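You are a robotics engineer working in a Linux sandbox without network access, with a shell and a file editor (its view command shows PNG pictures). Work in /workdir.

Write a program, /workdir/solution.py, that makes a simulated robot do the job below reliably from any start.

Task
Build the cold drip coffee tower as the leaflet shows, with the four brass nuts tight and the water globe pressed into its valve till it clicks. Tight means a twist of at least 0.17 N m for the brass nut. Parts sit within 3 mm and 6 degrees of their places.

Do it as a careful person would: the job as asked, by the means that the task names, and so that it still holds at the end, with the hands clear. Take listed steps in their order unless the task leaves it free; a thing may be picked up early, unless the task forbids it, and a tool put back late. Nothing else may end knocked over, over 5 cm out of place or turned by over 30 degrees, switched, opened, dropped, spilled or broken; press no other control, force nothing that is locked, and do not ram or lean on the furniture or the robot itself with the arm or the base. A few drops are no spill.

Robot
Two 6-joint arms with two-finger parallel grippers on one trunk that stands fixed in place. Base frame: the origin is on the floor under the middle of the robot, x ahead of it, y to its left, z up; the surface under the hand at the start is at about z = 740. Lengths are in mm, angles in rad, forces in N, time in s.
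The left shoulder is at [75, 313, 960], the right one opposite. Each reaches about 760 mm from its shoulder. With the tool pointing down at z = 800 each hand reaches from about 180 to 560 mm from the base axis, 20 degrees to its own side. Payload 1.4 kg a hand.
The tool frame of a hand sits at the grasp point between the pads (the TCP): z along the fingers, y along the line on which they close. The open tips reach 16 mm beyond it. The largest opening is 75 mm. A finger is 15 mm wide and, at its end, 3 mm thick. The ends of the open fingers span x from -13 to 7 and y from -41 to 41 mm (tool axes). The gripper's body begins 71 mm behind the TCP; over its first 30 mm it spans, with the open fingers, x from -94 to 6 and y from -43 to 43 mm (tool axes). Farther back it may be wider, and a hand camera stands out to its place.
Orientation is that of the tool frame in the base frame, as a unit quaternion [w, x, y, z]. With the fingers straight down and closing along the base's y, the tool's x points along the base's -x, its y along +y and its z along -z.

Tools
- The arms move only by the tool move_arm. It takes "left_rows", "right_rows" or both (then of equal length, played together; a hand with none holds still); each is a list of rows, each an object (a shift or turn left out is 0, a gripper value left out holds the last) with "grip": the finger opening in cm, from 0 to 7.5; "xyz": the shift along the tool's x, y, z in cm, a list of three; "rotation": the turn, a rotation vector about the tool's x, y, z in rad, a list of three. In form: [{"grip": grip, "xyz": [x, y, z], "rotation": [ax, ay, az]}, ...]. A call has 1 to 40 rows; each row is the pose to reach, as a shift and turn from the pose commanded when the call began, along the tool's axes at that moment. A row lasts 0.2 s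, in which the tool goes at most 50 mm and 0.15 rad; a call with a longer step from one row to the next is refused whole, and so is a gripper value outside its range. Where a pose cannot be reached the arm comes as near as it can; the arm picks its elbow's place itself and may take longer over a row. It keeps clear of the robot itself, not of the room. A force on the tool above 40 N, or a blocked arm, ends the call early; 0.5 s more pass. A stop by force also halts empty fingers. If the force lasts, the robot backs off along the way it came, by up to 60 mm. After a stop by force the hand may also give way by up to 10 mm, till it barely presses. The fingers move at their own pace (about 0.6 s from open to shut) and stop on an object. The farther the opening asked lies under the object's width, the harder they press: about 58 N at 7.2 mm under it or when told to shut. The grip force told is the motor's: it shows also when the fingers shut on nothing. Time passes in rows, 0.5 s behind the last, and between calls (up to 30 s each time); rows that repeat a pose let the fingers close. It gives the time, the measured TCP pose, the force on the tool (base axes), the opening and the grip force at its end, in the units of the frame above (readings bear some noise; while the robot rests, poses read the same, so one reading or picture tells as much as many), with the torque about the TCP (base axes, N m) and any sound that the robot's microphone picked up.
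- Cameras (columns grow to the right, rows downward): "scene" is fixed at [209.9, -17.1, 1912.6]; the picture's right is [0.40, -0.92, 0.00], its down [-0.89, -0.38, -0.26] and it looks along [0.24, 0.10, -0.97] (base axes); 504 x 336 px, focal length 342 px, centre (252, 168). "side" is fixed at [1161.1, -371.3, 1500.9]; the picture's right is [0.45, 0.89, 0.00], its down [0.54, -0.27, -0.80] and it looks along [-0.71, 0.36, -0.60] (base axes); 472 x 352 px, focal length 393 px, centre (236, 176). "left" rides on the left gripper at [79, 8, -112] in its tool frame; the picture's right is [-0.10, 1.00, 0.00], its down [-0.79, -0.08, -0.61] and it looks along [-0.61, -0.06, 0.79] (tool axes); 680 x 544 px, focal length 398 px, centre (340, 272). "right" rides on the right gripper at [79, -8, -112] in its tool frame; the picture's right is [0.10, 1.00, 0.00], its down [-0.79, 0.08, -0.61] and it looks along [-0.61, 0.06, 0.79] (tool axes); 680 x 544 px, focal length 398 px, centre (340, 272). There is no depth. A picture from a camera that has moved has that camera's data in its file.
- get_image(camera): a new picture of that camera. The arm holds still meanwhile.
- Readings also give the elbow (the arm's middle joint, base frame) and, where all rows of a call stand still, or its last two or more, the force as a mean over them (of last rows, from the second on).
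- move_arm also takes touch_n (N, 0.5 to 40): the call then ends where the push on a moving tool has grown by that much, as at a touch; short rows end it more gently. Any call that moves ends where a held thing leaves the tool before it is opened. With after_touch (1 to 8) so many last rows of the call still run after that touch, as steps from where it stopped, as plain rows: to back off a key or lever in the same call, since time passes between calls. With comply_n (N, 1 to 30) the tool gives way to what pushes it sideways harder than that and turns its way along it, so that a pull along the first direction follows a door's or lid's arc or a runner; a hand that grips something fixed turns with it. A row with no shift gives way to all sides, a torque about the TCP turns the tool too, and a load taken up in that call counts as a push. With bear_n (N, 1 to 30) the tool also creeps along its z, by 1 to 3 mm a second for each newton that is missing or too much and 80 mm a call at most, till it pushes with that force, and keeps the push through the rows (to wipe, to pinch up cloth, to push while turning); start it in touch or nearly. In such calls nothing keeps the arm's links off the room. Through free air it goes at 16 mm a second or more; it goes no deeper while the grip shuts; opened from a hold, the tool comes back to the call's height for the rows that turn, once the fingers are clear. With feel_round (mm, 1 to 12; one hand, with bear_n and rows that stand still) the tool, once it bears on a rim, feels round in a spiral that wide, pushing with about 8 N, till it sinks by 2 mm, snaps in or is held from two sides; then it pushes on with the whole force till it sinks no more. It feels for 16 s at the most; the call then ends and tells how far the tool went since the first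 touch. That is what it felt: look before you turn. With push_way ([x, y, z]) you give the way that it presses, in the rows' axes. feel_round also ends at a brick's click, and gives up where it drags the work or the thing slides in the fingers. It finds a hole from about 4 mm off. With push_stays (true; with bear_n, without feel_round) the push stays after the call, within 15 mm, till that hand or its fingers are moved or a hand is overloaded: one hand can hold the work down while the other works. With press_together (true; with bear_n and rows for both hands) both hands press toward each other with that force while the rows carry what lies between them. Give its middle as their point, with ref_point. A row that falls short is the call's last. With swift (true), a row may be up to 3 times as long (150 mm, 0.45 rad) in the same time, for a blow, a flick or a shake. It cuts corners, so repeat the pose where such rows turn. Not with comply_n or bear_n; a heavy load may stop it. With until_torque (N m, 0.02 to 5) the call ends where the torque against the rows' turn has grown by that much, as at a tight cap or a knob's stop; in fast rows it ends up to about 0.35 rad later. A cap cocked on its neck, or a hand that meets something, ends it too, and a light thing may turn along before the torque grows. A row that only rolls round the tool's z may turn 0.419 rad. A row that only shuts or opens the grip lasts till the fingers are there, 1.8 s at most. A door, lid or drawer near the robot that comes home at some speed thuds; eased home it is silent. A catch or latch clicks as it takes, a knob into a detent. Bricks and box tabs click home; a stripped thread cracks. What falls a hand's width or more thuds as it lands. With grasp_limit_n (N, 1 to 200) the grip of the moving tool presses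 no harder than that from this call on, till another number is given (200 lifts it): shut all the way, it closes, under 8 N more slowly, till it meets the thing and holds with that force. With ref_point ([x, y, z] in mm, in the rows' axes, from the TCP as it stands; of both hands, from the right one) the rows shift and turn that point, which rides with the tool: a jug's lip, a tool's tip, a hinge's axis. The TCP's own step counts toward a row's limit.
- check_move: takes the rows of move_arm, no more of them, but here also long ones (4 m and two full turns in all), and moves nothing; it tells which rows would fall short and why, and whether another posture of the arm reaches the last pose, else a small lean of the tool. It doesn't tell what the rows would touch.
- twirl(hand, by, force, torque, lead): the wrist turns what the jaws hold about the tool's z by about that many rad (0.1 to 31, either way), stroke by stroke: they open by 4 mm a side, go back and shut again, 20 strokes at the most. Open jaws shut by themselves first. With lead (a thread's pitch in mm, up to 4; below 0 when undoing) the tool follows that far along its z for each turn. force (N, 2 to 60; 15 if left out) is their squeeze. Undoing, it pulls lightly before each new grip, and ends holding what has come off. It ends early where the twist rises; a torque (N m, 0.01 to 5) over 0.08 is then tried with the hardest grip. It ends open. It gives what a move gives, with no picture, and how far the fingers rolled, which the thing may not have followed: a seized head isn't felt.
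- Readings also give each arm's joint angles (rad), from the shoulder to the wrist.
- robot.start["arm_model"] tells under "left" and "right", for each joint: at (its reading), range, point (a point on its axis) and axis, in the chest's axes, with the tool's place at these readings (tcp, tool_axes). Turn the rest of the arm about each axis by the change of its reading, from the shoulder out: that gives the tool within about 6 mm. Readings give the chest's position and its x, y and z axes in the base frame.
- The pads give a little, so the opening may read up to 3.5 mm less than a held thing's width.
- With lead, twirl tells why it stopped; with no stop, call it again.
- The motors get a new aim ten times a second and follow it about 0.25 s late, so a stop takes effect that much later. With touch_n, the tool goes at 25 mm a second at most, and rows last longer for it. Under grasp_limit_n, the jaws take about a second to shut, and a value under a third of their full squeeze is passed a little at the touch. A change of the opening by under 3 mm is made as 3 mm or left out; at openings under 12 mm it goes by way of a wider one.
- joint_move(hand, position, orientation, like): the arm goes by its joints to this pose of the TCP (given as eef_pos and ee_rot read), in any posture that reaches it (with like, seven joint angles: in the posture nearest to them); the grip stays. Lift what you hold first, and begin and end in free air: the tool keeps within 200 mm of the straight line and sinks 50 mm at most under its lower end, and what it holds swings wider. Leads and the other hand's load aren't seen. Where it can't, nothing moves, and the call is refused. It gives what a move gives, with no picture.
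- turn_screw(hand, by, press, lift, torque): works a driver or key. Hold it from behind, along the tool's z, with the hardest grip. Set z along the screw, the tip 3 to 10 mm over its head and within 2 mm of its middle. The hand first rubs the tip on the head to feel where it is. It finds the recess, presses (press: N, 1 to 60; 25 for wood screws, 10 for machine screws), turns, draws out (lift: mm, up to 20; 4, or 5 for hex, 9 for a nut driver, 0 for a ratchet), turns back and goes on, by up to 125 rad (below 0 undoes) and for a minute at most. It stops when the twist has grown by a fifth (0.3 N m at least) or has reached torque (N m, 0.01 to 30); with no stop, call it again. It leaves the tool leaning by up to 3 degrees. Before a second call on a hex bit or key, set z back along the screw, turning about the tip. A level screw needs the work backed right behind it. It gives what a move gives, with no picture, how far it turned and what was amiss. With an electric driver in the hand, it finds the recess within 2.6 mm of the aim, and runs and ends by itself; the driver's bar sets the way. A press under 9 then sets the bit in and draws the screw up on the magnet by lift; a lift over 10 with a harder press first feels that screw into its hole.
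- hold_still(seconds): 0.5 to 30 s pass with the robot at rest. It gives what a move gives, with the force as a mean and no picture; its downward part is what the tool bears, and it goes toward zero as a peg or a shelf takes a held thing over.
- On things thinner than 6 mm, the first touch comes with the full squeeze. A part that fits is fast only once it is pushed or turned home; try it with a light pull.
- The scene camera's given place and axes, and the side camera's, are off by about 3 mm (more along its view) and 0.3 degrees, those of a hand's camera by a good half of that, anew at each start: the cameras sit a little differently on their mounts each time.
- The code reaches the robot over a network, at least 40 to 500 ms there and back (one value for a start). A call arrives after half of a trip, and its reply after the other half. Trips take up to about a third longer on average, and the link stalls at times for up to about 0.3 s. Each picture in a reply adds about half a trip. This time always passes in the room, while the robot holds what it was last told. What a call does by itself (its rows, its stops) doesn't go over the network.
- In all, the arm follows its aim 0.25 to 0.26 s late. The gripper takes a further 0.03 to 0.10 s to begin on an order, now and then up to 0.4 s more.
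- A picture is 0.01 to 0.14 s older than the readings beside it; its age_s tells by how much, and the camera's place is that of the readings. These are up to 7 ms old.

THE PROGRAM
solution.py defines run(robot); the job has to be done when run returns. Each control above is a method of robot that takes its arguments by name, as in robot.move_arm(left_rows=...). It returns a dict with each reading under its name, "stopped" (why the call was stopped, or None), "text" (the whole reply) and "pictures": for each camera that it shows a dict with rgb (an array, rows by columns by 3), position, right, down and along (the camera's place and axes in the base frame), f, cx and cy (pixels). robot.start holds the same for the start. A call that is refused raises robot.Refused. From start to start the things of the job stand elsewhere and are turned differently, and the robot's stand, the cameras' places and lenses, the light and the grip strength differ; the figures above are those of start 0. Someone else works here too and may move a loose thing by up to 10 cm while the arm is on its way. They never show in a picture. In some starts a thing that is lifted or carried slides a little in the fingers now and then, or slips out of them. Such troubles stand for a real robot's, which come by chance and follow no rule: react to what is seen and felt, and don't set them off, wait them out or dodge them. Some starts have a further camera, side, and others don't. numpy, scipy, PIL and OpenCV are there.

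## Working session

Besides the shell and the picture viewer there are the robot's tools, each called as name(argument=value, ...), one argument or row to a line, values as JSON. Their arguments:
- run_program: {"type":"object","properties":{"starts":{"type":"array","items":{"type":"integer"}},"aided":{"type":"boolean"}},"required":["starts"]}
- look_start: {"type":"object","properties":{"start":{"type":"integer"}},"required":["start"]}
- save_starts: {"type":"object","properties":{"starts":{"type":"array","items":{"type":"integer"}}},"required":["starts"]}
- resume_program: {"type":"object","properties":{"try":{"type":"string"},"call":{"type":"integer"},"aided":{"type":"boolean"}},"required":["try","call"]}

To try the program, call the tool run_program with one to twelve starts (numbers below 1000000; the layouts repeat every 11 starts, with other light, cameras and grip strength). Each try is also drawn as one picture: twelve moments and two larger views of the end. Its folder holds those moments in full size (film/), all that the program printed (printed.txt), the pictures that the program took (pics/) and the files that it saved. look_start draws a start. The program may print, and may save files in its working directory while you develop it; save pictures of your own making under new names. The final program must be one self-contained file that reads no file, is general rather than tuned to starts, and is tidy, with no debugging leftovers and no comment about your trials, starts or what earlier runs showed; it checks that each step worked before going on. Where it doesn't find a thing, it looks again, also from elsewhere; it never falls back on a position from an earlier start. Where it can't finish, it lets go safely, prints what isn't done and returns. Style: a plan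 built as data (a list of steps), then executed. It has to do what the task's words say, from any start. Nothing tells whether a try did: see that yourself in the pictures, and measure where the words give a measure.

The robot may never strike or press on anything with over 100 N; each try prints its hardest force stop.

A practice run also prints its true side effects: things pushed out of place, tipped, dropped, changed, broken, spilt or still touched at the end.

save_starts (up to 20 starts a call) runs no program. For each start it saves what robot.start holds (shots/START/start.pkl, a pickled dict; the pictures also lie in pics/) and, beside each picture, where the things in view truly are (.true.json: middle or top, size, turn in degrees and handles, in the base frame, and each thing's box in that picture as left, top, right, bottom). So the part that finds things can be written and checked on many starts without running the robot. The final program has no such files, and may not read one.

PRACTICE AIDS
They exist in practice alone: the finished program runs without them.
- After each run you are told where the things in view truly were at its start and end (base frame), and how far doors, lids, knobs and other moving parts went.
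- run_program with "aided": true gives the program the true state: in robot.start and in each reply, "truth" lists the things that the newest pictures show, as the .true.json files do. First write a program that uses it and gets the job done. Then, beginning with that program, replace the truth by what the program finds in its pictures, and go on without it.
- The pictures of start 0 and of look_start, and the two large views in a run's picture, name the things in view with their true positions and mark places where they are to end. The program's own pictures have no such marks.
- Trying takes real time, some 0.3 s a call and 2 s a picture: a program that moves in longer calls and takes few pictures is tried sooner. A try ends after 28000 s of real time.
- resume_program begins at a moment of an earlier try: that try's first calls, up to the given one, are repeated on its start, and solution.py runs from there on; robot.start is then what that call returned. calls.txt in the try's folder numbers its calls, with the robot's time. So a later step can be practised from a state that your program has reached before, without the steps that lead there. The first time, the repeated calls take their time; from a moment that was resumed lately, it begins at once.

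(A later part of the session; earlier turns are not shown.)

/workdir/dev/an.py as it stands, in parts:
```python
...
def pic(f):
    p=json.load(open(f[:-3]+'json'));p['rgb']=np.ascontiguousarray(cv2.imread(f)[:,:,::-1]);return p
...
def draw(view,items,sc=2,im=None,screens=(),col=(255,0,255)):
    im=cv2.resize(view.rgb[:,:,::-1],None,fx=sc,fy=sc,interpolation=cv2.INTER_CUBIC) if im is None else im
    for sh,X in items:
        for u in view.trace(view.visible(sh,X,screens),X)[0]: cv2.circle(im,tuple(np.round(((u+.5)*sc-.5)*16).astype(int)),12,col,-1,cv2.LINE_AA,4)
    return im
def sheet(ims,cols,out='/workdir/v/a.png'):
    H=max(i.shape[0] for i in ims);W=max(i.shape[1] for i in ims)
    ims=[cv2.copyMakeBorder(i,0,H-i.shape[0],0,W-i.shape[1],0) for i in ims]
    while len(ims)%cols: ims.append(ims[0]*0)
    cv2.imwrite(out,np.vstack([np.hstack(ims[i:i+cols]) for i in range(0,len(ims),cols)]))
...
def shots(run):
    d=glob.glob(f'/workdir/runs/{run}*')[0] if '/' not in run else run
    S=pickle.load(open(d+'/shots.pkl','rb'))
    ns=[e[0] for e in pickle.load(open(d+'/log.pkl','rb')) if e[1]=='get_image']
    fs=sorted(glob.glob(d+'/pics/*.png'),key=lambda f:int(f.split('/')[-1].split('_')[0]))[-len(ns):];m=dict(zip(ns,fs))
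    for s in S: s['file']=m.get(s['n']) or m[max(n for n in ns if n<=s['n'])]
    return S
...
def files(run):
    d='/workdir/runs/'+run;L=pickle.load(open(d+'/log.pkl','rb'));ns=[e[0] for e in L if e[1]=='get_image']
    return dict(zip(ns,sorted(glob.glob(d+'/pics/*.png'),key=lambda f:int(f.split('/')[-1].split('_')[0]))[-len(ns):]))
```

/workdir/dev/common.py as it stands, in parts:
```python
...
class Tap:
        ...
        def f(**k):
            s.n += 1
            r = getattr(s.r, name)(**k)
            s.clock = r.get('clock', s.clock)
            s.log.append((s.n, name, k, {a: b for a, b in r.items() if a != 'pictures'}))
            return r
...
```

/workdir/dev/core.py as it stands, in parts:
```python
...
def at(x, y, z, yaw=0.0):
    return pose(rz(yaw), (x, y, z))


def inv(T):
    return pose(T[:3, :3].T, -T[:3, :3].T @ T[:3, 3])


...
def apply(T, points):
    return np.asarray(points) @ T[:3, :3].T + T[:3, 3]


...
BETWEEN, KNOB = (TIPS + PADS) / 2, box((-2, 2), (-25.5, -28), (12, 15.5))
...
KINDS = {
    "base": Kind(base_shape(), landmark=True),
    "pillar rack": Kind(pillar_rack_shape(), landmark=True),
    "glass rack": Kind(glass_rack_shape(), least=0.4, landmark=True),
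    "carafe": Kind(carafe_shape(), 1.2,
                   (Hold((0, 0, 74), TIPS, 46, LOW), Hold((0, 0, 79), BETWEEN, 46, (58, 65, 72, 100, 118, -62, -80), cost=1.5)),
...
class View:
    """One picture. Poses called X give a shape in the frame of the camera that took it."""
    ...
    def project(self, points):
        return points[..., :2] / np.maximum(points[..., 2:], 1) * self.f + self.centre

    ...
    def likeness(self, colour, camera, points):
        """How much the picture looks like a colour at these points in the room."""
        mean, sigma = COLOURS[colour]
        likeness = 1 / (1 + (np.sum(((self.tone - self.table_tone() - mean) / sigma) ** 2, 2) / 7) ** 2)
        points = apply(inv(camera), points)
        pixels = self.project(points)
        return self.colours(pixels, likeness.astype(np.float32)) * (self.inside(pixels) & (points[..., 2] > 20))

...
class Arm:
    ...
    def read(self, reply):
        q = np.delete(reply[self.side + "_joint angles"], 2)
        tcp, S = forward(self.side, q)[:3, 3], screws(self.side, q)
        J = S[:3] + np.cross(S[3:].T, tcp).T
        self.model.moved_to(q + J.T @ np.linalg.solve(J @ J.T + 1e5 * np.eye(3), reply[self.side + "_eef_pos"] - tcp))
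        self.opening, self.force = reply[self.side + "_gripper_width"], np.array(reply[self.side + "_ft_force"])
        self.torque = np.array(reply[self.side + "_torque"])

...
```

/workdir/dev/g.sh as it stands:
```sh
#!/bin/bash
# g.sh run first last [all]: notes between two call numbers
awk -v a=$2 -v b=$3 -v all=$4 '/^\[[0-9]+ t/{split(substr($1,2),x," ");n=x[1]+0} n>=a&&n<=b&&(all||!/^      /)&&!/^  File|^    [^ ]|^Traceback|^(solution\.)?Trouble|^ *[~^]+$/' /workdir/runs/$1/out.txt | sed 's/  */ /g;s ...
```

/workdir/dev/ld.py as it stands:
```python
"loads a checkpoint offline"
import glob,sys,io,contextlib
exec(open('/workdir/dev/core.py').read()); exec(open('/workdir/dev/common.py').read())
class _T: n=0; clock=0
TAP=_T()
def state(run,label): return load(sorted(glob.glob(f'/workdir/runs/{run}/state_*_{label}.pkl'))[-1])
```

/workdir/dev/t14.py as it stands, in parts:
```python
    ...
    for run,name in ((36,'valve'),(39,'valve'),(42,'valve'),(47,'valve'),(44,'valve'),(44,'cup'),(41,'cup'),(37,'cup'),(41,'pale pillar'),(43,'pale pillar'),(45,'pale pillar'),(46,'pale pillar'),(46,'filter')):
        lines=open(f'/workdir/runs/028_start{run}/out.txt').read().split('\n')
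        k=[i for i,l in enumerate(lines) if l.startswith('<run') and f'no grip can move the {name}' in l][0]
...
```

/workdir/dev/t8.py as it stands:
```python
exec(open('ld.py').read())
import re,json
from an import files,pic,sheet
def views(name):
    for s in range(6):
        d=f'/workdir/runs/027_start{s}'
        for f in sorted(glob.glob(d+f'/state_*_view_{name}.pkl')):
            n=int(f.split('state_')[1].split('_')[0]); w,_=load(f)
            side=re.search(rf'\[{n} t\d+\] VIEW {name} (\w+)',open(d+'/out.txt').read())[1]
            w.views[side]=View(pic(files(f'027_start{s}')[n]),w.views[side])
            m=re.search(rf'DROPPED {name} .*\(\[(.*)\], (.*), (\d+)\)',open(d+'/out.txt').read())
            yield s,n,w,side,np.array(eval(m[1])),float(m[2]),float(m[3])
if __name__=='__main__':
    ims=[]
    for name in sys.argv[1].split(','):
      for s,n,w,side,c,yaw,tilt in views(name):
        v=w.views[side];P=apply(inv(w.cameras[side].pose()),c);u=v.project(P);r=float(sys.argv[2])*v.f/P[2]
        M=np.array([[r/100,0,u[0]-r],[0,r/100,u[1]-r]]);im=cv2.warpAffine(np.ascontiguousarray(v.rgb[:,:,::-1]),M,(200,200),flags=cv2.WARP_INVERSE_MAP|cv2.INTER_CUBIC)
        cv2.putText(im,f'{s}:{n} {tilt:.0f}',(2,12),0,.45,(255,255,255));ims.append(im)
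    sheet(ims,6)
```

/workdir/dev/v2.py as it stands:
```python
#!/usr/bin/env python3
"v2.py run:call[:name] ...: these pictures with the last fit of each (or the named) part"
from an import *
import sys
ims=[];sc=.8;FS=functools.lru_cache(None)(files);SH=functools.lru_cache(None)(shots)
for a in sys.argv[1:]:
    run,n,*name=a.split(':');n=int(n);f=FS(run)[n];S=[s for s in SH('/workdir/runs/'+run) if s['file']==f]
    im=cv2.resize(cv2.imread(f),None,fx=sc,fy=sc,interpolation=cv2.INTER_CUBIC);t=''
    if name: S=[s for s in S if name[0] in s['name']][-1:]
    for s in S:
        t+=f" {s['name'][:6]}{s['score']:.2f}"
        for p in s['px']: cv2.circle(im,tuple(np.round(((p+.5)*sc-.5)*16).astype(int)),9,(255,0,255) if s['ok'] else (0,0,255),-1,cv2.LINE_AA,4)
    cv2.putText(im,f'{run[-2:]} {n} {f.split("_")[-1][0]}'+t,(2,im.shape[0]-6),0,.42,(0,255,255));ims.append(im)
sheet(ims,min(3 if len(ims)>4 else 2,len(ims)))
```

View /workdir/v/a.png

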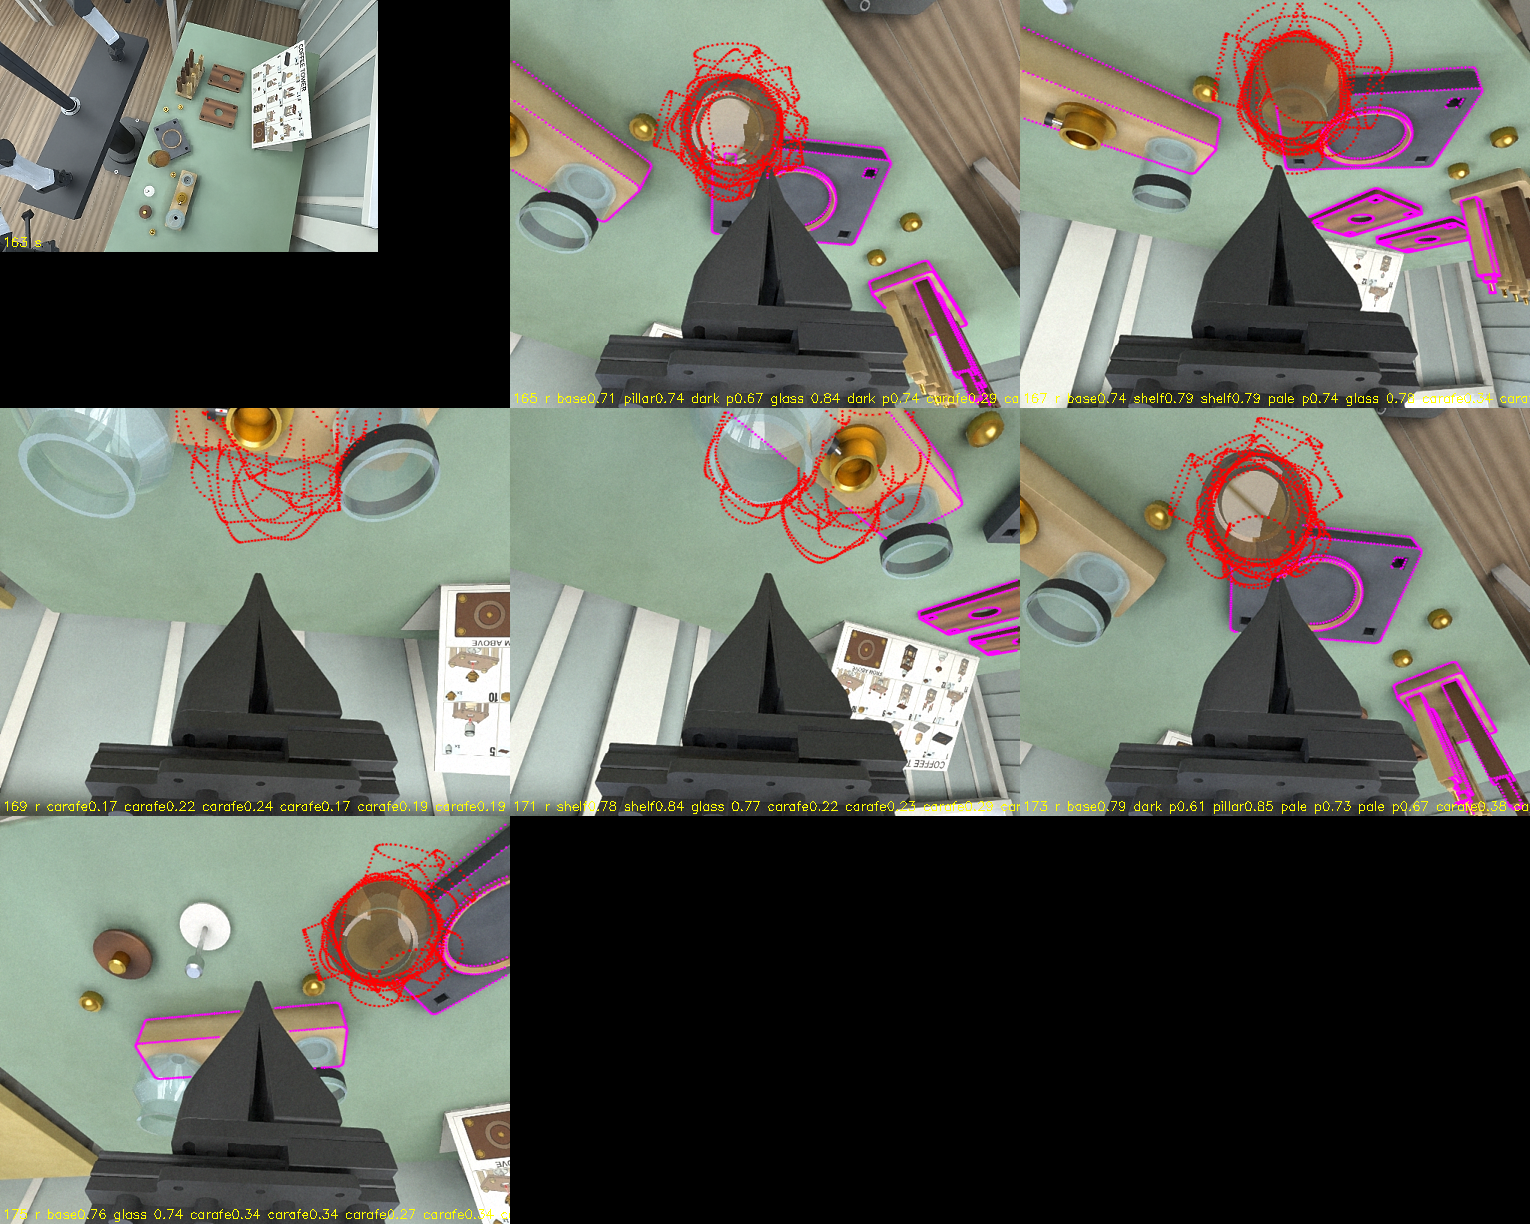

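```bash
cd /workdir/dev && bash g.sh 028_start38 585 720 | grep -v "^.*gap\|aligned" | head -60; echo; bash g.sh 028_start37 730 915 | grep -v "^.*gap\|aligned" | head -70
```

```text
[585 t1224] lifted 45.2 [2.6 1.6 -5.3]
[587 t1236] DROP valve [629.14 -104.09 1059.37]
[588 t1237] STOP right None 60.0 [2.3 0.6 1.] thud
valve: the valve slipped from the fingers
<run_path>.Trouble: the valve slipped from the fingers
[593 t1239] MISHAP
[601 t1258] confirm valve [459.37 -155.78 764.13] 47.16 [1.23, 1.17, 1.17, -0.0]
[601 t1258] fit valve right 0.58 58.0 [-9.12 -6. 21.06] 46 47.13
[606 t1268] pick miss [0.11 -0.59 -0.19] [0.07 0.08 0.03]
[607 t1269] closed 32.4 [-1.22 -1.04 -0.29] [0.11 -0.14 0.12]
valve: the valve is not where it should be
<run_path>.Trouble: the valve is not where it should be
[613 t1272] MISHAP
[620 t1291] confirm valve [456.66 -161.83 764.11] 48.02 [1.24, 1.19, 1.18, -0.0]
[620 t1291] fit valve right 13.06 51.0 [4.42 -6.75 23.11] 34 47.5
[625 t1303] pick miss [-0.21 0.52 0.02] [-0.05 -0.01 0.21]
[626 t1305] closed 33.2 [-1.26 0.16 -0.25] [0. -0.24 0.29]
[627 t1308] lifted 33.2 [0.2 0.3 -2.9]
[632 t1325] SLID valve [np.float64(0.6104964910951894), np.float64(0.714755586611588)] 1.44 [0.65 -0.74 -0.13] [1.4 -1.42 0.09] 33.2
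[644 t1342] placed valve [0.53 -0.21 0.11] [0.07 -0.04 -59.74]
valve: the valve sits askew
<run_path>.Trouble: the valve sits askew
[648 t1342] MISHAP
[653 t1359] fit valve right 1.86 72.0 [-10.79 -6. 18.61] 46 0.08
[658 t1372] pick miss [0.86 1.8 -0.51] [-0.16 -0.12 -0.02]
[661 t1378] closed 33.2 [0.54 2.14 -0.67] [-0.27 -0.07 0.39]
valve: the valve is not where it should be
<run_path>.Trouble: the valve is not where it should be
[667 t1381] MISHAP
[674 t1402] confirm base [419.98 2.46 751.55] 0.04 [1.31, 1.29, 1.06]
[678 t1415] confirm valve [420.78 1.73 1015.19] 0.5 [1.44]
[678 t1415] fit valve right 9.52 65.0 [-0. -10.03 20.88] 34 0.41
[684 t1432] pick miss [1. -0.91 0.62] [0.02 0.05 -0.22]
[686 t1437] closed 33.2 [1.24 -0.51 0.04] [-0.14 0.08 -0.4]
[687 t1440] lifted 33.2 [-2.5 -7.1 -5.4]
[708 t1484] placed valve [-0.1 -0.02 0.22] [0.29 0.07 -30.47]
valve: the valve sits askew
<run_path>.Trouble: the valve sits askew
[712 t1484] MISHAP
[712 t1484] FAILED valve
[714 t1497] END ['valve', 'globe', 'lid', 'hands clear']

[732 t1699] closed 33.2 [1.87 0.64 1.28] [-0.2 -0.03 0.08]
[733 t1702] lifted 33.2 [0.2 0.3 -4.]
[734 t1706] DROP valve [455.75 -233.75 996.83]
valve: the valve slipped from the fingers
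<run_path>.Trouble: the valve slipped from the fingers
[740 t1710] MISHAP
[747 t1726] confirm valve [458.14 -275.18 764.84] 47.16 [1.12, 1.12, 0.35, -0.0]
[747 t1726] fit valve right 4.21 72.0 [-5.83 9.08 19.61] 34 47.3
[752 t1736] pick miss [1.35 -1.04 -0.23] [0.11 0.11 -0.15]
[754 t1740] closed 33.2 [-0.03 0.15 0.26] [-0.17 -0.05 0.11]
[755 t1744] lifted 33.2 [3.2 1.1 -4.1]
[779 t1796] placed valve [2.08 -0.75 0.54] [0.29 -0.32 -0.61]
[780 t1796] fit globe right 2.48 51.0 [-0. -3.59 77.33] 52 0.13
[785 t1808] pick miss [3.33 1.1 -1.69] [-0.28 0.43 0.01]
[789 t1817] closed 51.2 [-7.87 1.26 1.03] [-0.17 -1.32 0.13]
[790 t1820] lifted 51.2 [0.4 0.1 -4.2]
[791 t1824] DROP globe [522.24 -96.84 1077.]
globe: the globe slipped from the fingers
<run_path>.Trouble: the globe slipped from the fingers
[797 t1828] MISHAP
[805 t1857] confirm globe [625.47 -47.58 780.05] 88.27 [0.27, -0.0, -0.12, -0.12]
[809 t1870] confirm globe [383.29 -129.64 778.44] 90.44 [0.25, -0.0, -0.12, -0.12]
[813 t1885] confirm globe [589.72 -272.82 793.25] 0.0 [-0.0, -0.12, -0.12, -0.12]
[817 t1899] confirm globe [523.48 -94.54 771.25] 0.0 [0.0, -0.0, -0.12, -0.12]
[821 t1908] confirm globe [620.67 -50.66 778.64] 91.43 [0.7, 0.27, -0.0, -0.12]
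[823 t1917] aside right [382. -160. 740.] 0.0 1.57
[823 t1917] fit globe right 6.67 135.0 [-5.12 1.37 -19.3] 24 91.52
globe: the globe is not where it should be
<run_path>.Trouble: the globe is not where it should be
[829 t1928] MISHAP
[836 t1952] confirm globe [621.55 -48.18 793.25] 0.0 [-0.0, -0.12, -0.12, -0.12]
[840 t1968] confirm globe [589.72 -239.54 793.25] 0.0 [-0.0, -0.12, -0.12, -0.12]
[843 t1980] confirm globe [385.52 -135.18 778.26] 90.72 [0.4, 0.4, 0.39, 0.39]
[847 t1997] confirm globe [630.2 -51.39 778.88] 91.52 [0.37, 0.28, -0.0, -0.12]
[851 t2007] confirm globe [622.33 -52.56 779.89] 88.67 [0.7, -0.0, -0.12, -0.12]
[851 t2007] fit globe left 5.08 51.0 [-3.47 0.93 77.33] 52 88.67
[856 t2023] pick miss [5.43 -7.85 -6.14] [1.38 0.56 0.81]
[859 t2030] closed 52.0 [-1.56 -0.04 1.75] [0.25 0.01 -0.09]
[860 t2034] lifted 52.0 [-0.9 -0.4 -3.1]
globe: the globe can't be made out in the hand
<run_path>.Trouble: the globe can't be made out in the hand
[876 t2071] MISHAP
[883 t2090] SLID globe [np.float64(0.261861159754617), np.float64(0.33618619983124504)] 0.71 [-3.85 -2.68 -2.41] [-2.55 1.29 0.1] 52.0
globe: the globe can't be made out in the hand
<run_path>.Trouble: the globe can't be made out in the hand
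[893 t2100] MISHAP
globe: the globe can't be made out in the hand
<run_path>.Trouble: the globe can't be made out in the hand
[910 t2128] MISHAP
[910 t2128] FAILED globe
[910 t2128] put down
[911 t2138] END ['carafe', 'cup', 'filter', 'globe', 'lid', 'hands clear']
```

```bash
cd /workdir/dev && bash g.sh 028_start40 410 520 | cut -c1-130 | head -40; python3 - <<'E'
from an import *
F=files('028_start40'); print([ (n,f.split('_')[-1][0]) for n,f in F.items() if 414<n<500])
E
```

```text
[412 t917] closed 52.6 [1.54 -1.48 0.11] [0.16 0.14 0.11]
[413 t921] lifted 52.6 [-0.4 0.2 -2.8]
[415 t931] DROP cup [476.57 10.49 981.9]
cup: drop failed
<run_path>.Trouble: drop failed
[421 t934] MISHAP
cup: the cup can't be made out in the hand
<run_path>.Trouble: the cup can't be made out in the hand
[437 t957] MISHAP
cup: the cup can't be made out in the hand
<run_path>.Trouble: the cup can't be made out in the hand
[454 t986] MISHAP
cup: the cup can't be made out in the hand
<run_path>.Trouble: the cup can't be made out in the hand
[471 t1015] MISHAP
[484 t1045] SLID cup [np.float64(0.3511169721678778), np.float64(0.4011540428972079)] 0.86 [-0.25 0.47 3.32] [1.61 -0.63 0.02] 52.
cup: the cup can't be made out in the hand
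<run_path>.Trouble: the cup can't be made out in the hand
[488 t1045] MISHAP
[488 t1045] FAILED cup
[489 t1053] put down
pale pillar 1: the base is not where it should be
<run_path>.Trouble: the base is not where it should be
[498 t1066] MISHAP
[507 t1095] confirm base [545.71 -309.8 773.25] 8.1 [0.17, -0.0]
[510 t1103] confirm base [601.56 -289.78 767.22] 11.34 [0.24, -0.0]
[514 t1118] confirm base [438.56 14.06 751.63] 0.03 [0.0, -0.0, -0.25]
pale pillar 1: the base is nowhere to be seen
<run_path>.Trouble: the base is nowhere to be seen
[(418, 's'), (419, 'r'), (420, 'l'), (421, 's'), (423, 's'), (426, 'r'), (427, 'l'), (432, 'r'), (433, 'l'), (434, 's'), (435, 'r'), (436, 'l'), (437, 's'), (440, 's'), (443, 'r'), (444, 'l'), (449, 'r'), (450, 'l'), (451, 's'), (452, 'r'), (453, 'l'), (454, 's'), (457, 's'), (460, 'r'), (461, 'l'), (466, 'r'), (467, 'l'), (468, 's'), (469, 'r'), (470, 'l'), (471, 's'), (474, 's'), (477, 'r'), (478, 'l'), (483, 'r'), (484, 'l'), (485, 's'), (486, 'r'), (487, 'l'), (488, 's'), (492, 'r'), (493, 'l'), (494, 's'), (495, 's'), (496, 'r'), (497, 'l'), (498, 's')]
```

```bash
cd /workdir/dev && python3 v2.py 028_start40:419 028_start40:420 028_start40:432:cup 028_start40:433:cup 028_start40:486 028_start40:487
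```

```text
(no output)
```

View /workdir/v/a.png

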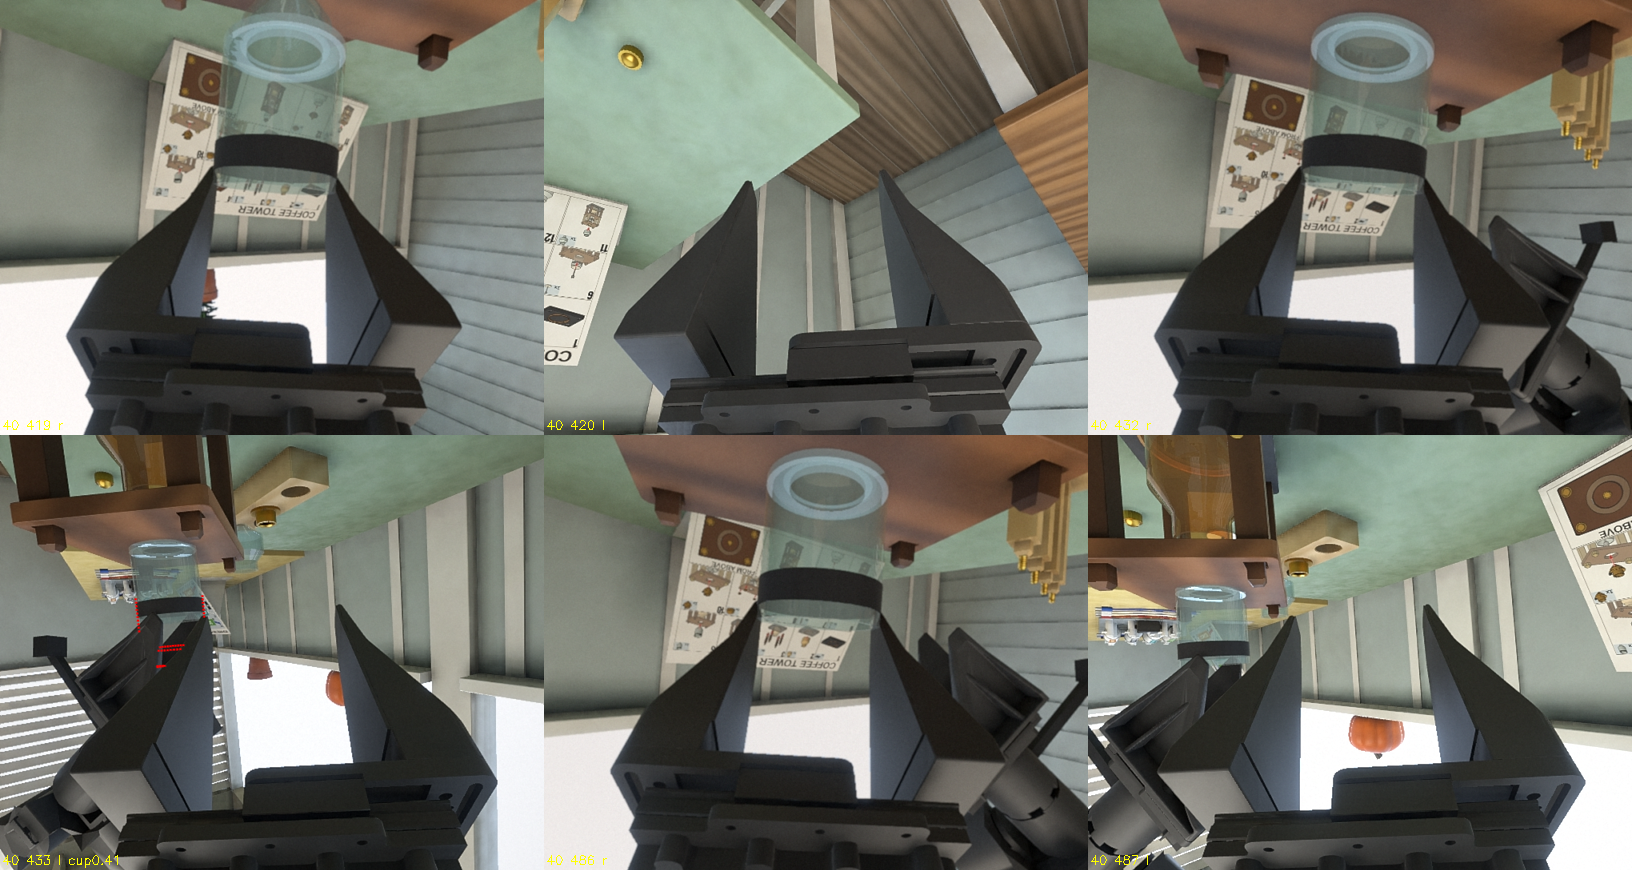

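```bash
cd /workdir/dev && cat ed.py && cat t13.py | head -50 && cat dry.py | head -60
```

```text
def sub(f,a,b,n=1):
    f='/workdir/src/'+f;s=open(f).read(); assert s.count(a)>=1,(f,a); open(f,'w').write(s.replace(a,b) if n==0 else s.replace(a,b,n))
def cut(f,a,b,new):
    "replaces from a up to (not including) b; b=None: to the end"
    f='/workdir/src/'+f;s=open(f).read();i=s.index(a);j=s.index(b,i+1) if b else len(s);open(f,'w').write(s[:i]+new+s[j:])
"regrip planner on random fallen poses"
exec(open('ld.py').read())
LOG=[]
def note(*a):
    if a[0]=='aside': LOG.append(f'aside {a[1][0]} {a[2][:2].round()} y{np.degrees(a[3]):.0f} lay{np.degrees(a[4]):.0f}')
def pick(w,part,g): part.tried.append(g);LOG.append(f'{g.arm.side[0]} t{np.degrees(np.arccos(-g.T[2,2])):.0f} w{g.hold.width} c{g.cost:.1f}');g.arm.held=None;global P;P=part
def put_down(w,arm,c,T):
    L=lean_of(T);rest=max(r for r in P.kind.rests if r<=L+1e-6);yaw=np.arctan2(T[1,2],T[0,2]) if L>1e-3 else 0
    roll=yaw_of(pose(ry(-L)@rz(-yaw)@T[:3,:3],0));P.put(None,at(*apply(T,P.shape.skin()).mean(0)[:2],TABLE,yaw)@P.shape.lying(rest)@at(0,0,0,roll),ON_TABLE)
def confirm(*a): return True
World.park=World.picture=lambda *a:0
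BEFORE={'carafe':'base','cup':'lower_shelf','filter':'cup','valve':'nut_4','globe':'valve','lid':'globe','dark pillar':'dark_pillar_1','pale pillar':'pale_pillar_1'}
rng=np.random.default_rng(int(sys.argv[3]) if len(sys.argv)>3 else 0)
for name in sys.argv[1].replace('_',' ').split(','):
  for k in range(int(sys.argv[2])):
    run=rng.choice(['026_start25','026_start27','026_start29','026_start30','026_start31','026_start33'])
    w,done=state(run,BEFORE[name]);part=[p for p in w.all(name) if not p.fitted][0]
    for a in w.arms.values(): s=SIDE[a.side];a.model.q=a.reach(hand_pose((215,-s*500,1020),-s*.9,.35));a.opening=30
    step=[s for s in PLAN if len(s)>2 and s[2]==name and s[0] not in done][0];seat=done[step[3]].pose()@step[4]
    while True:
        lean=rng.choice([r for r in part.kind.rests if r>0] if name!='valve' else [.83,.83,.83,0,1.99]);yaw=rng.uniform(0,6.28);roll=rng.choice([0,3.14])+rng.normal()*.6 if name=='valve' else 0
        T=at(rng.uniform(w.edge+40,600),rng.uniform(-380,-60)*(-1 if 'pillar' in name else 1),TABLE,yaw)@part.shape.lying(lean)@at(0,0,0,roll)
        if clearances(apply(T,part.shape.skin())[None],w.obstacles(but=[part,w.table]))[0]>8: break
    part.put(None,T,ON_TABLE);part.tried=[];LOG.clear();t=time.time();m=part.middle()
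    try:
        for _ in range(5):
            fetch(w,[part],seat);turn=yaw_of(part.tried[-1].turn);r='OK'
            if name!='valve' or turn==0: break
            LOG.append(f'turn {np.degrees(turn):.0f}');part.put(done[step[3]],step[4]@at(0,0,0,turn),SEATED);r='STUCK'
    except Trouble as e: r='FAIL '+str(e)[:16]
    print(name,m[:2].round(),f'L{np.degrees(lean):.0f} r{np.degrees(roll):.0f} y{np.degrees(yaw):.0f}',r,'|',' ; '.join(LOG),f'{time.time()-t:.0f}s',flush=True)
"dry run of the whole plan with perfect perception: tests the planners"
import sys,core
from fake import *
T0=time.time();_ob=core.World.observe
def note(*a):
    if a[0] in('fit','aside','drag','base at','swing'): print(f'  [{time.time()-T0:.0f}s t{R.t:.0f}]',*[round(float(x),2) if isinstance(x,(float,np.floating)) else x for x in a],flush=True)
core.note=note;core.keep=lambda *a:0
def mishap(w): raise
core.mishap=mishap
core.press=lambda arm:print('   give',arm.give(arm.q,TIPS,-30*UP)) or True
core.Swing.wrench=lambda *a:1
core.World.likeliest=lambda w,name,part,g,least:[(2,*g[0][1:])]
core.World.scores=lambda w,n,p:[1]*len(n)
core.glance=lambda w:0
core.World.observe=lambda w,name,part,least=0:_ob(w,name,part,least) if name=='scene' else True
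core.World.look=lambda w,name,*wanted,but=0:list(w.parts)
core.Arm.FRICTION=np.zeros(6);core.Arm.holding=lambda a,q,push=0,twist=0:q
def grip(arm,opening):
    if opening==0: opening=R.width
    arm.synchronise();return arm.send([arm.q],grip=opening)
core.Arm.grip=grip
_pick=core.pick
def pick(w,body,g): R.width=g.hold.width;_pick(w,body,g)
core.pick=pick
def tow(w,base,corner,track):
    c,arm,g=core.choose_pinch(w,corner,track,w.obstacles(but=[base]));print('  tow',corner[:2],arm and arm.side,round(c,2),track[0][:2,3].round(),round(np.degrees(yaw_of(track[0]))),'->',track[-1][:2,3].round(),round(np.degrees(yaw_of(track[-1]))),f'{time.time()-T0:.0f}s');base.T=track[-1]
core.tow=tow
for st in map(int,sys.argv[1:]):
    R=Fake(st);w=World(R);print('start',st)
    try:
        done={}
        for step in PLAN:
            if not carry_out(w,done,*step): break
    except Trouble as e:
        import traceback;print('TROUBLE',e,[f.name for f in traceback.extract_tb(e.__traceback__)])
```

```bash
cd /workdir/dev && sed -n 1,60p an.py | cut -c1-220; cat t11.py | head -30 | cut -c1-220
```

```text
from core import *
import pickle,json,glob,time
np.set_printoptions(precision=3,suppress=True,linewidth=170)
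def cam_pose(p): return pose(Rotation.from_matrix(np.array([p['right'],p['down'],p['along']]).T).as_matrix(),p['position'])
def pic(f):
    p=json.load(open(f[:-3]+'json'));p['rgb']=np.ascontiguousarray(cv2.imread(f)[:,:,::-1]);return p
def truth(tr,name,j=0,z=740):
    t=[t for t in tr if t['name']==name][j];return at(*t['centre'][:2],z,np.radians(t['yaw']))
def start_truth(s):
    T={}
    for f in sorted(glob.glob(f'/workdir/shots/{s%11}/pics/*.true.json'))[::-1]:
        for t in json.load(open(f))['things']: T.setdefault((t['name'],tuple(t['centre'])),t)
    return list(T.values())
def draw(view,items,sc=2,im=None,screens=(),col=(255,0,255)):
    im=cv2.resize(view.rgb[:,:,::-1],None,fx=sc,fy=sc,interpolation=cv2.INTER_CUBIC) if im is None else im
    for sh,X in items:
        for u in view.trace(view.visible(sh,X,screens),X)[0]: cv2.circle(im,tuple(np.round(((u+.5)*sc-.5)*16).astype(int)),12,col,-1,cv2.LINE_AA,4)
    return im
def sheet(ims,cols,out='/workdir/v/a.png'):
    H=max(i.shape[0] for i in ims);W=max(i.shape[1] for i in ims)
    ims=[cv2.copyMakeBorder(i,0,H-i.shape[0],0,W-i.shape[1],0) for i in ims]
    while len(ims)%cols: ims.append(ims[0]*0)
    cv2.imwrite(out,np.vstack([np.hstack(ims[i:i+cols]) for i in range(0,len(ims),cols)]))
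def rectify(view,X,box,ppm=6,origin=(0,0,0),axes=((1,0,0),(0,1,0)),grid=0):
    xs=np.arange(box[0],box[1],1/ppm);ys=np.arange(box[3],box[2],-1/ppm);G=np.stack(np.meshgrid(xs,ys),-1).reshape(-1,2)
    M=view.project(apply(X,G@np.array(axes,float)+origin)).reshape(len(ys),len(xs),2).astype(np.float32)
    im=cv2.remap(np.ascontiguousarray(view.rgb[:,:,::-1]),M[...,0],M[...,1],cv2.INTER_CUBIC)
    if grid:
        for y in range(int(np.ceil(box[2]/grid))*grid,box[3],grid):
            r=int((box[3]-y)*ppm);im[r:r+1,::6]=(0,0,255);cv2.putText(im,str(y),(0,r),0,.4,(0,0,255))
        for x in range(int(np.ceil(box[0]/grid))*grid,box[1],grid): im[::6,int((x-box[0])*ppm)]=(0,0,255)
    return im
def edge_score(v,sh,X,screens=()):
    e=v.visible(sh,X,screens)
    if len(e)==0: return 0,0
    d,w=v.match(*v.trace(e,X),2,sh.warmth);return np.sum(w*np.exp(-d*d/(2*.6**2))),len(e)
def tune(make,p,views,keys=None,steps=(1,.5,.25,.1),sig=(3,3,.3,.003,.003,.05)):
    "views: [view, X, screens]"
    exp0=[e[1].copy() for e in views]
    def tot(p):
        sh=make(**p);a=np.sum([edge_score(v,sh,X,sc) for v,X,sc in views],0);return a[0]/a[1]
    for st in steps:
      for rep in range(2):
        sh=make(**p)
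        if sig is not None:
          for e,X0 in zip(views,exp0):
            f=e[0].refine(sh,e[1],X0,np.diag(np.square(sig)),e[2],(4,3,2))
            if f: e[1]=f.X
        b=tot(p)
        for key in keys or p:
            for sg in(1,-1):
                while True:
                    q=dict(p);q[key]+=sg*st;c=tot(q)
                    if c<=b: break
                    p,b=q,c
    print(round(b,3),{k:round(v,2) for k,v in p.items()},flush=True)
    return p
def shots(run):
    d=glob.glob(f'/workdir/runs/{run}*')[0] if '/' not in run else run
    S=pickle.load(open(d+'/shots.pkl','rb'))
exec(open('t8.py').read().split("if __name__")[0])
from an import draw
report=lambda *a:0
ims=[]
for name in sys.argv[1].split(','):
    V=list(views(name))
    for a,b in zip(V[::2],V[1::2]):
        s,c,yaw,tilt=a[0],*a[4:]
        w,_=state(f'027_start{s}','dropped_'+name);part=w.all(name)[0];t=time.time()
        found=strays(w,'scene',part);ds=sorted((round(apart(T[:3,3],c)),i) for i,T in enumerate(found))
        if not ds or ds[0][0]>45: print(name,s,'NOT FOUND',ds);continue
        g=rests(part,found[ds[0][1]]);shots=[]
        for _,n,w,side,*_ in(a,b):
            part=w.all(name)[0];g=w.likeliest(side,part,g,part.kind.least)[:8];part.put(*g[0][1:]);shots.append((w.views[side],w.cameras[side].pose()))
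        if name=='valve': find_knob(part,shots)
        w.observe(side,part)
        print(name,s,'strays',[d for d,_ in ds],'scores',[(round(x[0],2),round(np.degrees(lean_of(x[2])))) for x in g[:3]],'need',round(1.6*part.kind.least,2),'true tilt',tilt,'off',(part.middle()-c).round(),f'{time.time
        v=w.views[side];X=inv(w.cameras[side].pose())@part.pose();im=draw(v,[(part.shape,X)],1);P=apply(inv(w.cameras[side].pose()),c);u=v.project(P);r=65*v.f/P[2]
        im=cv2.warpAffine(im,np.array([[r/100,0,u[0]-r],[0,r/100,u[1]-r]]),(200,200),flags=cv2.WARP_INVERSE_MAP|cv2.INTER_CUBIC);cv2.putText(im,f'{name} {s}',(2,12),0,.45,(255,255,255));ims.append(im)
sheet(ims,7)
```

```bash
cd /workdir/dev && cat > t15.py <<'E'
from an import *
ims=[]
for run in sorted(glob.glob('/workdir/runs/02[568]_start*')):
    S=[s for s in shots(run) if s['name']=='valve']
    out=open(run+'/out.txt').read().split('\n')
    ns=[int(l[1:].split()[0]) for l in out if 'placed valve' in l]
    if not ns: continue
    old='028' not in run
    n=ns[-1]; sh=[]
    for k in (n-1,n):
        c=[s for s in S if s['n']==n and s['file']==files(run.split('/')[-1])[k]]
        if c:
            s=c[-1];v=View(pic(s['file']));v.cast=s['cast'];sh.append((v,s['C'],s['C']@s['X']))
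    if len(sh)<2: continue
    W=sh[0][2]@at(0,0,0,np.pi/2*old)
    turns=np.arange(-60,61,2.5)
    B=[np.array([v.likeness('black',C,apply(W@at(0,0,0,np.radians(t)),KNOB)).mean() for t in turns]) for v,C,_ in sh]
    f=lambda b:(round(float((b*turns).sum()/(b.sum()+1e-9))),round(float(b.max()),2))
    print(run[-11:],f(B[0]**2),f(B[1]**2),f((B[0]+B[1])**2),[l.split('valve')[1] for l in out if 'placed valve' in l][-1][-12:])
    for v,C,_ in sh:
        X=inv(C)@W;P=apply(X,(0,0,10));u=v.project(P);r=45*v.f/P[2]
        im=draw(v,[(KINDS['valve'].shape,X)],1)
        im=cv2.warpAffine(im,np.array([[r/75,0,u[0]-r],[0,r/75,u[1]-r]]),(150,150),flags=cv2.WARP_INVERSE_MAP|cv2.INTER_CUBIC);cv2.putText(im,run[-2:],(2,12),0,.45,(255,255,255));ims.append(im)
sheet(ims,10)
E
export OMP_NUM_THREADS=1; python3 t15.py
```

```text
Traceback (most recent call last):
  File "/workdir/dev/t15.py", line 24, in <module>
    sheet(ims,10)
    ~~~~~^^^^^^^^
  File "/workdir/dev/an.py", line 20, in sheet
    H=max(i.shape[0] for i in ims);W=max(i.shape[1] for i in ims)
ValueError: max() iterable argument is empty
```

View /workdir/v/a.png

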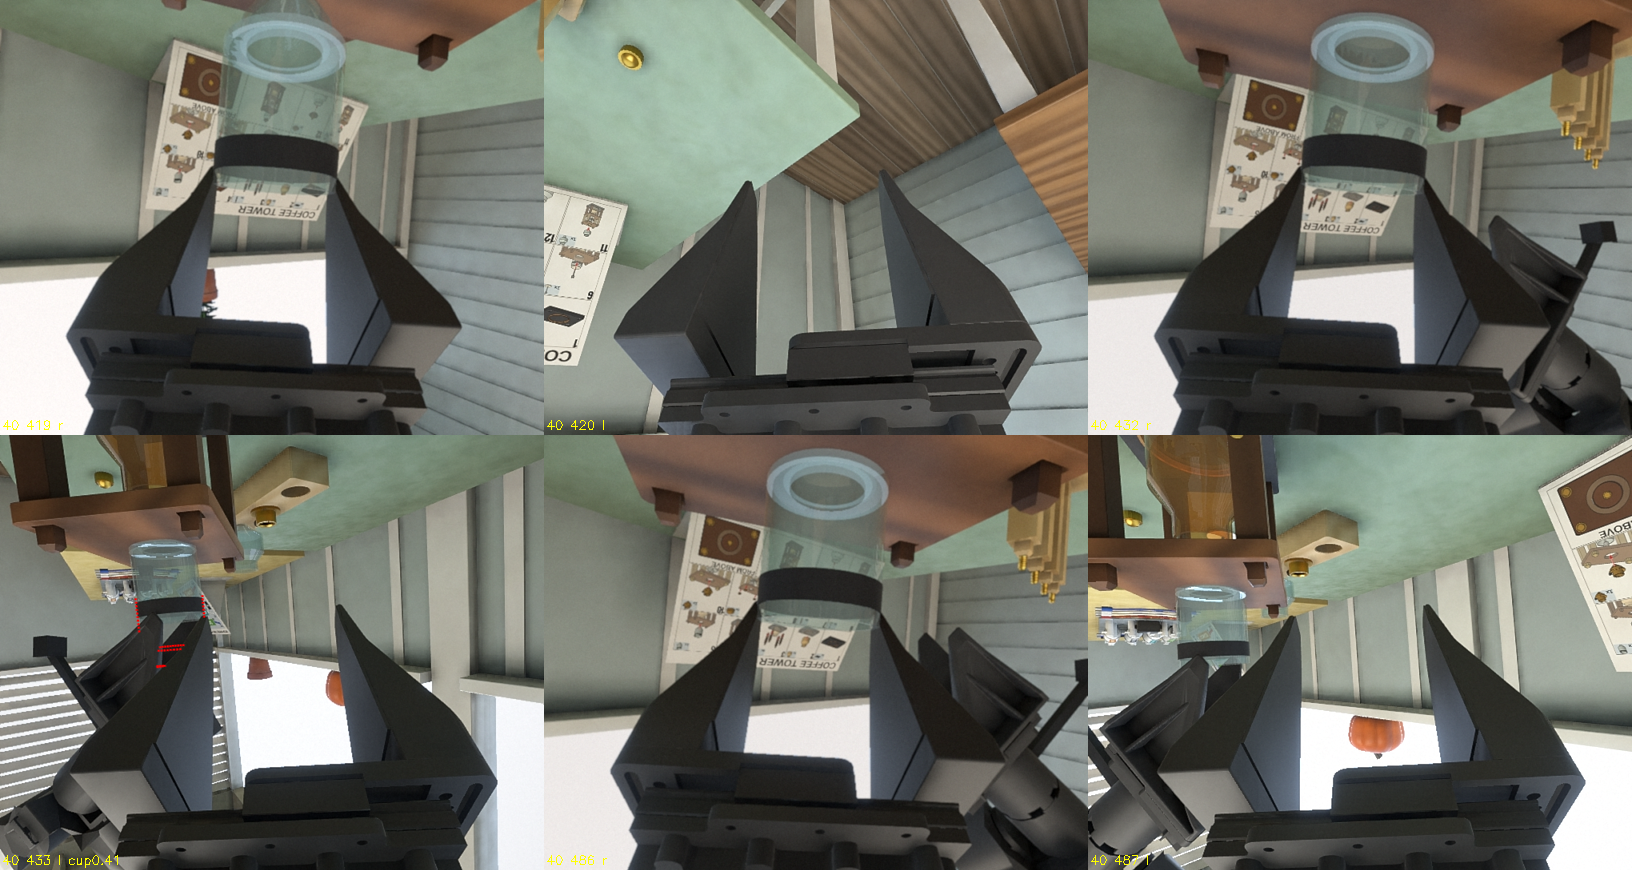

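```bash
cd /workdir/dev && python3 - <<'E'
s=open('t15.py').read()
a=s.index("    for k in (n-1,n):");b=s.index("    if len(sh)<2")
s=s[:a]+"""    last={s['cam']:s for s in S if s['n']<=n and s['n']>n-3}
    for s in last.values():
        v=View(pic(s['file']));v.cast=s['cast'];sh.append((v,s['C'],s['C']@s['X']))
    if len(sh)==1: sh=sh*2
"""+s[b:]
s=s.replace("if s['name']=='valve'","if 'valve' in s['name']")
open('t15.py','w').write(s)
E
export OMP_NUM_THREADS=1; python3 t15.py; sed -n 60,75p an.py | cut -c1-200
```

```text
025_start12 (-3, 0.0) (44, 0.22) (44, 0.22)  0.01 -0.29]
025_start13 (1, 0.34) (26, 0.15) (13, 0.85)  0.07 -0.03]
025_start15 (-15, 0.32) (16, 0.45) (4, 1.07)  0.11  0.03]
025_start16 (-4, 0.58) (9, 0.04) (-2, 0.6)  0.01 -0.42]
025_start18 (-3, 0.0) (-29, 0.03) (-29, 0.03) -0.05 -0.54]
025_start19 (-5, 0.0) (-10, 0.04) (-10, 0.04) -0.01 -0.34]
025_start20 (-2, 0.32) (6, 0.0) (-2, 0.32)  0.05 -0.14]
025_start21 (-6, 0.84) (16, 0.41) (3, 2.22) 9 0.07 0.13]
025_start22 (-9, 0.03) (46, 0.18) (33, 0.26)  0.05 -0.09]
025_start23 (-3, 0.0) (45, 0.15) (45, 0.15)  0.06 -0.27]
026_start25 (3, 0.12) (15, 0.45) (13, 0.6)  0.06 -0.32]
026_start27 (1, 0.0) (5, 0.0) (3, 0.0)  0.15 -0.17]
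026_start29 (-1, 0.06) (25, 0.05) (15, 0.22) -0.01 -0.24]
026_start30 (-3, 0.1) (-38, 0.14) (-24, 0.22) -0.05 -0.22]
026_start31 (1, 0.02) (17, 0.27) (10, 0.44) -0.01 -0.32]
026_start33 (4, 0.11) (16, 0.6) (16, 0.76) 6 0.   0.33]
026_start34 (2, 0.04) (46, 0.07) (27, 0.22) -0.02 -0.43]
028_start37 (31, 0.28) (27, 0.19) (30, 0.8) -0.32 -0.61]
028_start38 (-11, 0.09) (-8, 0.05) (-13, 0.1) 0.07 -30.47]
    S=pickle.load(open(d+'/shots.pkl','rb'))
    ns=[e[0] for e in pickle.load(open(d+'/log.pkl','rb')) if e[1]=='get_image']
    fs=sorted(glob.glob(d+'/pics/*.png'),key=lambda f:int(f.split('/')[-1].split('_')[0]))[-len(ns):];m=dict(zip(ns,fs))
    for s in S: s['file']=m.get(s['n']) or m[max(n for n in ns if n<=s['n'])]
    return S
@functools.lru_cache(None)
def first_view(d,cam): return View(pic(sorted(glob.glob(f'{d}/*_{cam}.png'),key=lambda f:int(f.split('/')[-1].split('_')[0]))[0]))
def shot_view(s): return View(pic(s['file']),first_view(s['file'].rsplit('/',1)[0],s['cam']))
def shot_screens(s): return [(Solid(p.astype(float)),T) for p,T in s['screens']]
def crop(s,size=300,over=True,shape=None,X=None,pad=1.25):
    v=shot_view(s);X=s['X'] if X is None else X;sh=shape or KINDS[s['name']].shape
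    u=v.project(apply(X,sh.skin()));c=(u.min(0)+u.max(0))/2;h=max((u.max(0)-u.min(0)).max()/2*pad,15);k=size/2/h
    M=np.array([[k,0,size/2-k*c[0]],[0,k,size/2-k*c[1]]])
    im=cv2.warpAffine(np.ascontiguousarray(v.rgb[:,:,::-1]),M,(size,size),flags=cv2.INTER_CUBIC)
    if over:
        px=s['px'] if shape is None and X is s['X'] else v.trace(v.visible(sh,X,shot_screens(s)),X)[0]
```

```bash
cd /workdir/dev && python3 - <<'E'
s=open('an.py').read()
s=s.replace("s['file']=m.get(s['n']) or m[max(n for n in ns if n<=s['n'])]","s['file']=m[max([n for n in ns if n<=s['n'] and m[n].endswith(s['cam']+'.png')] or ns[:1])]")
open('an.py','w').write(s)
E
export OMP_NUM_THREADS=1; python3 t15.py
```

```text
025_start12 (-3, 0.0) (44, 0.22) (44, 0.22)  0.01 -0.29]
025_start13 (1, 0.34) (26, 0.15) (13, 0.85)  0.07 -0.03]
025_start15 (-15, 0.32) (16, 0.45) (4, 1.07)  0.11  0.03]
025_start16 (-4, 0.58) (9, 0.04) (-2, 0.6)  0.01 -0.42]
025_start18 (-3, 0.0) (-29, 0.03) (-29, 0.03) -0.05 -0.54]
025_start19 (-5, 0.0) (-10, 0.04) (-10, 0.04) -0.01 -0.34]
025_start20 (-2, 0.32) (6, 0.0) (-2, 0.32)  0.05 -0.14]
025_start21 (-6, 0.84) (16, 0.41) (3, 2.22) 9 0.07 0.13]
025_start22 (-9, 0.03) (46, 0.18) (33, 0.26)  0.05 -0.09]
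025_start23 (-3, 0.0) (45, 0.15) (45, 0.15)  0.06 -0.27]
026_start25 (-4, 0.64) (15, 0.45) (4, 2.02)  0.06 -0.32]
026_start27 (-6, 0.64) (5, 0.0) (-6, 0.64)  0.15 -0.17]
026_start29 (-3, 0.0) (25, 0.05) (25, 0.05) -0.01 -0.24]
026_start30 (-3, 0.0) (-38, 0.14) (-38, 0.14) -0.05 -0.22]
026_start31 (-5, 0.37) (17, 0.27) (1, 0.92) -0.01 -0.32]
026_start33 (-3, 0.0) (16, 0.6) (16, 0.6) 6 0.   0.33]
026_start34 (-1, 0.0) (46, 0.07) (46, 0.07) -0.02 -0.43]
028_start37 (-16, 0.0) (27, 0.19) (27, 0.19) -0.32 -0.61]
028_start38 (1, 0.0) (-8, 0.05) (-8, 0.05) 0.07 -30.47]
```

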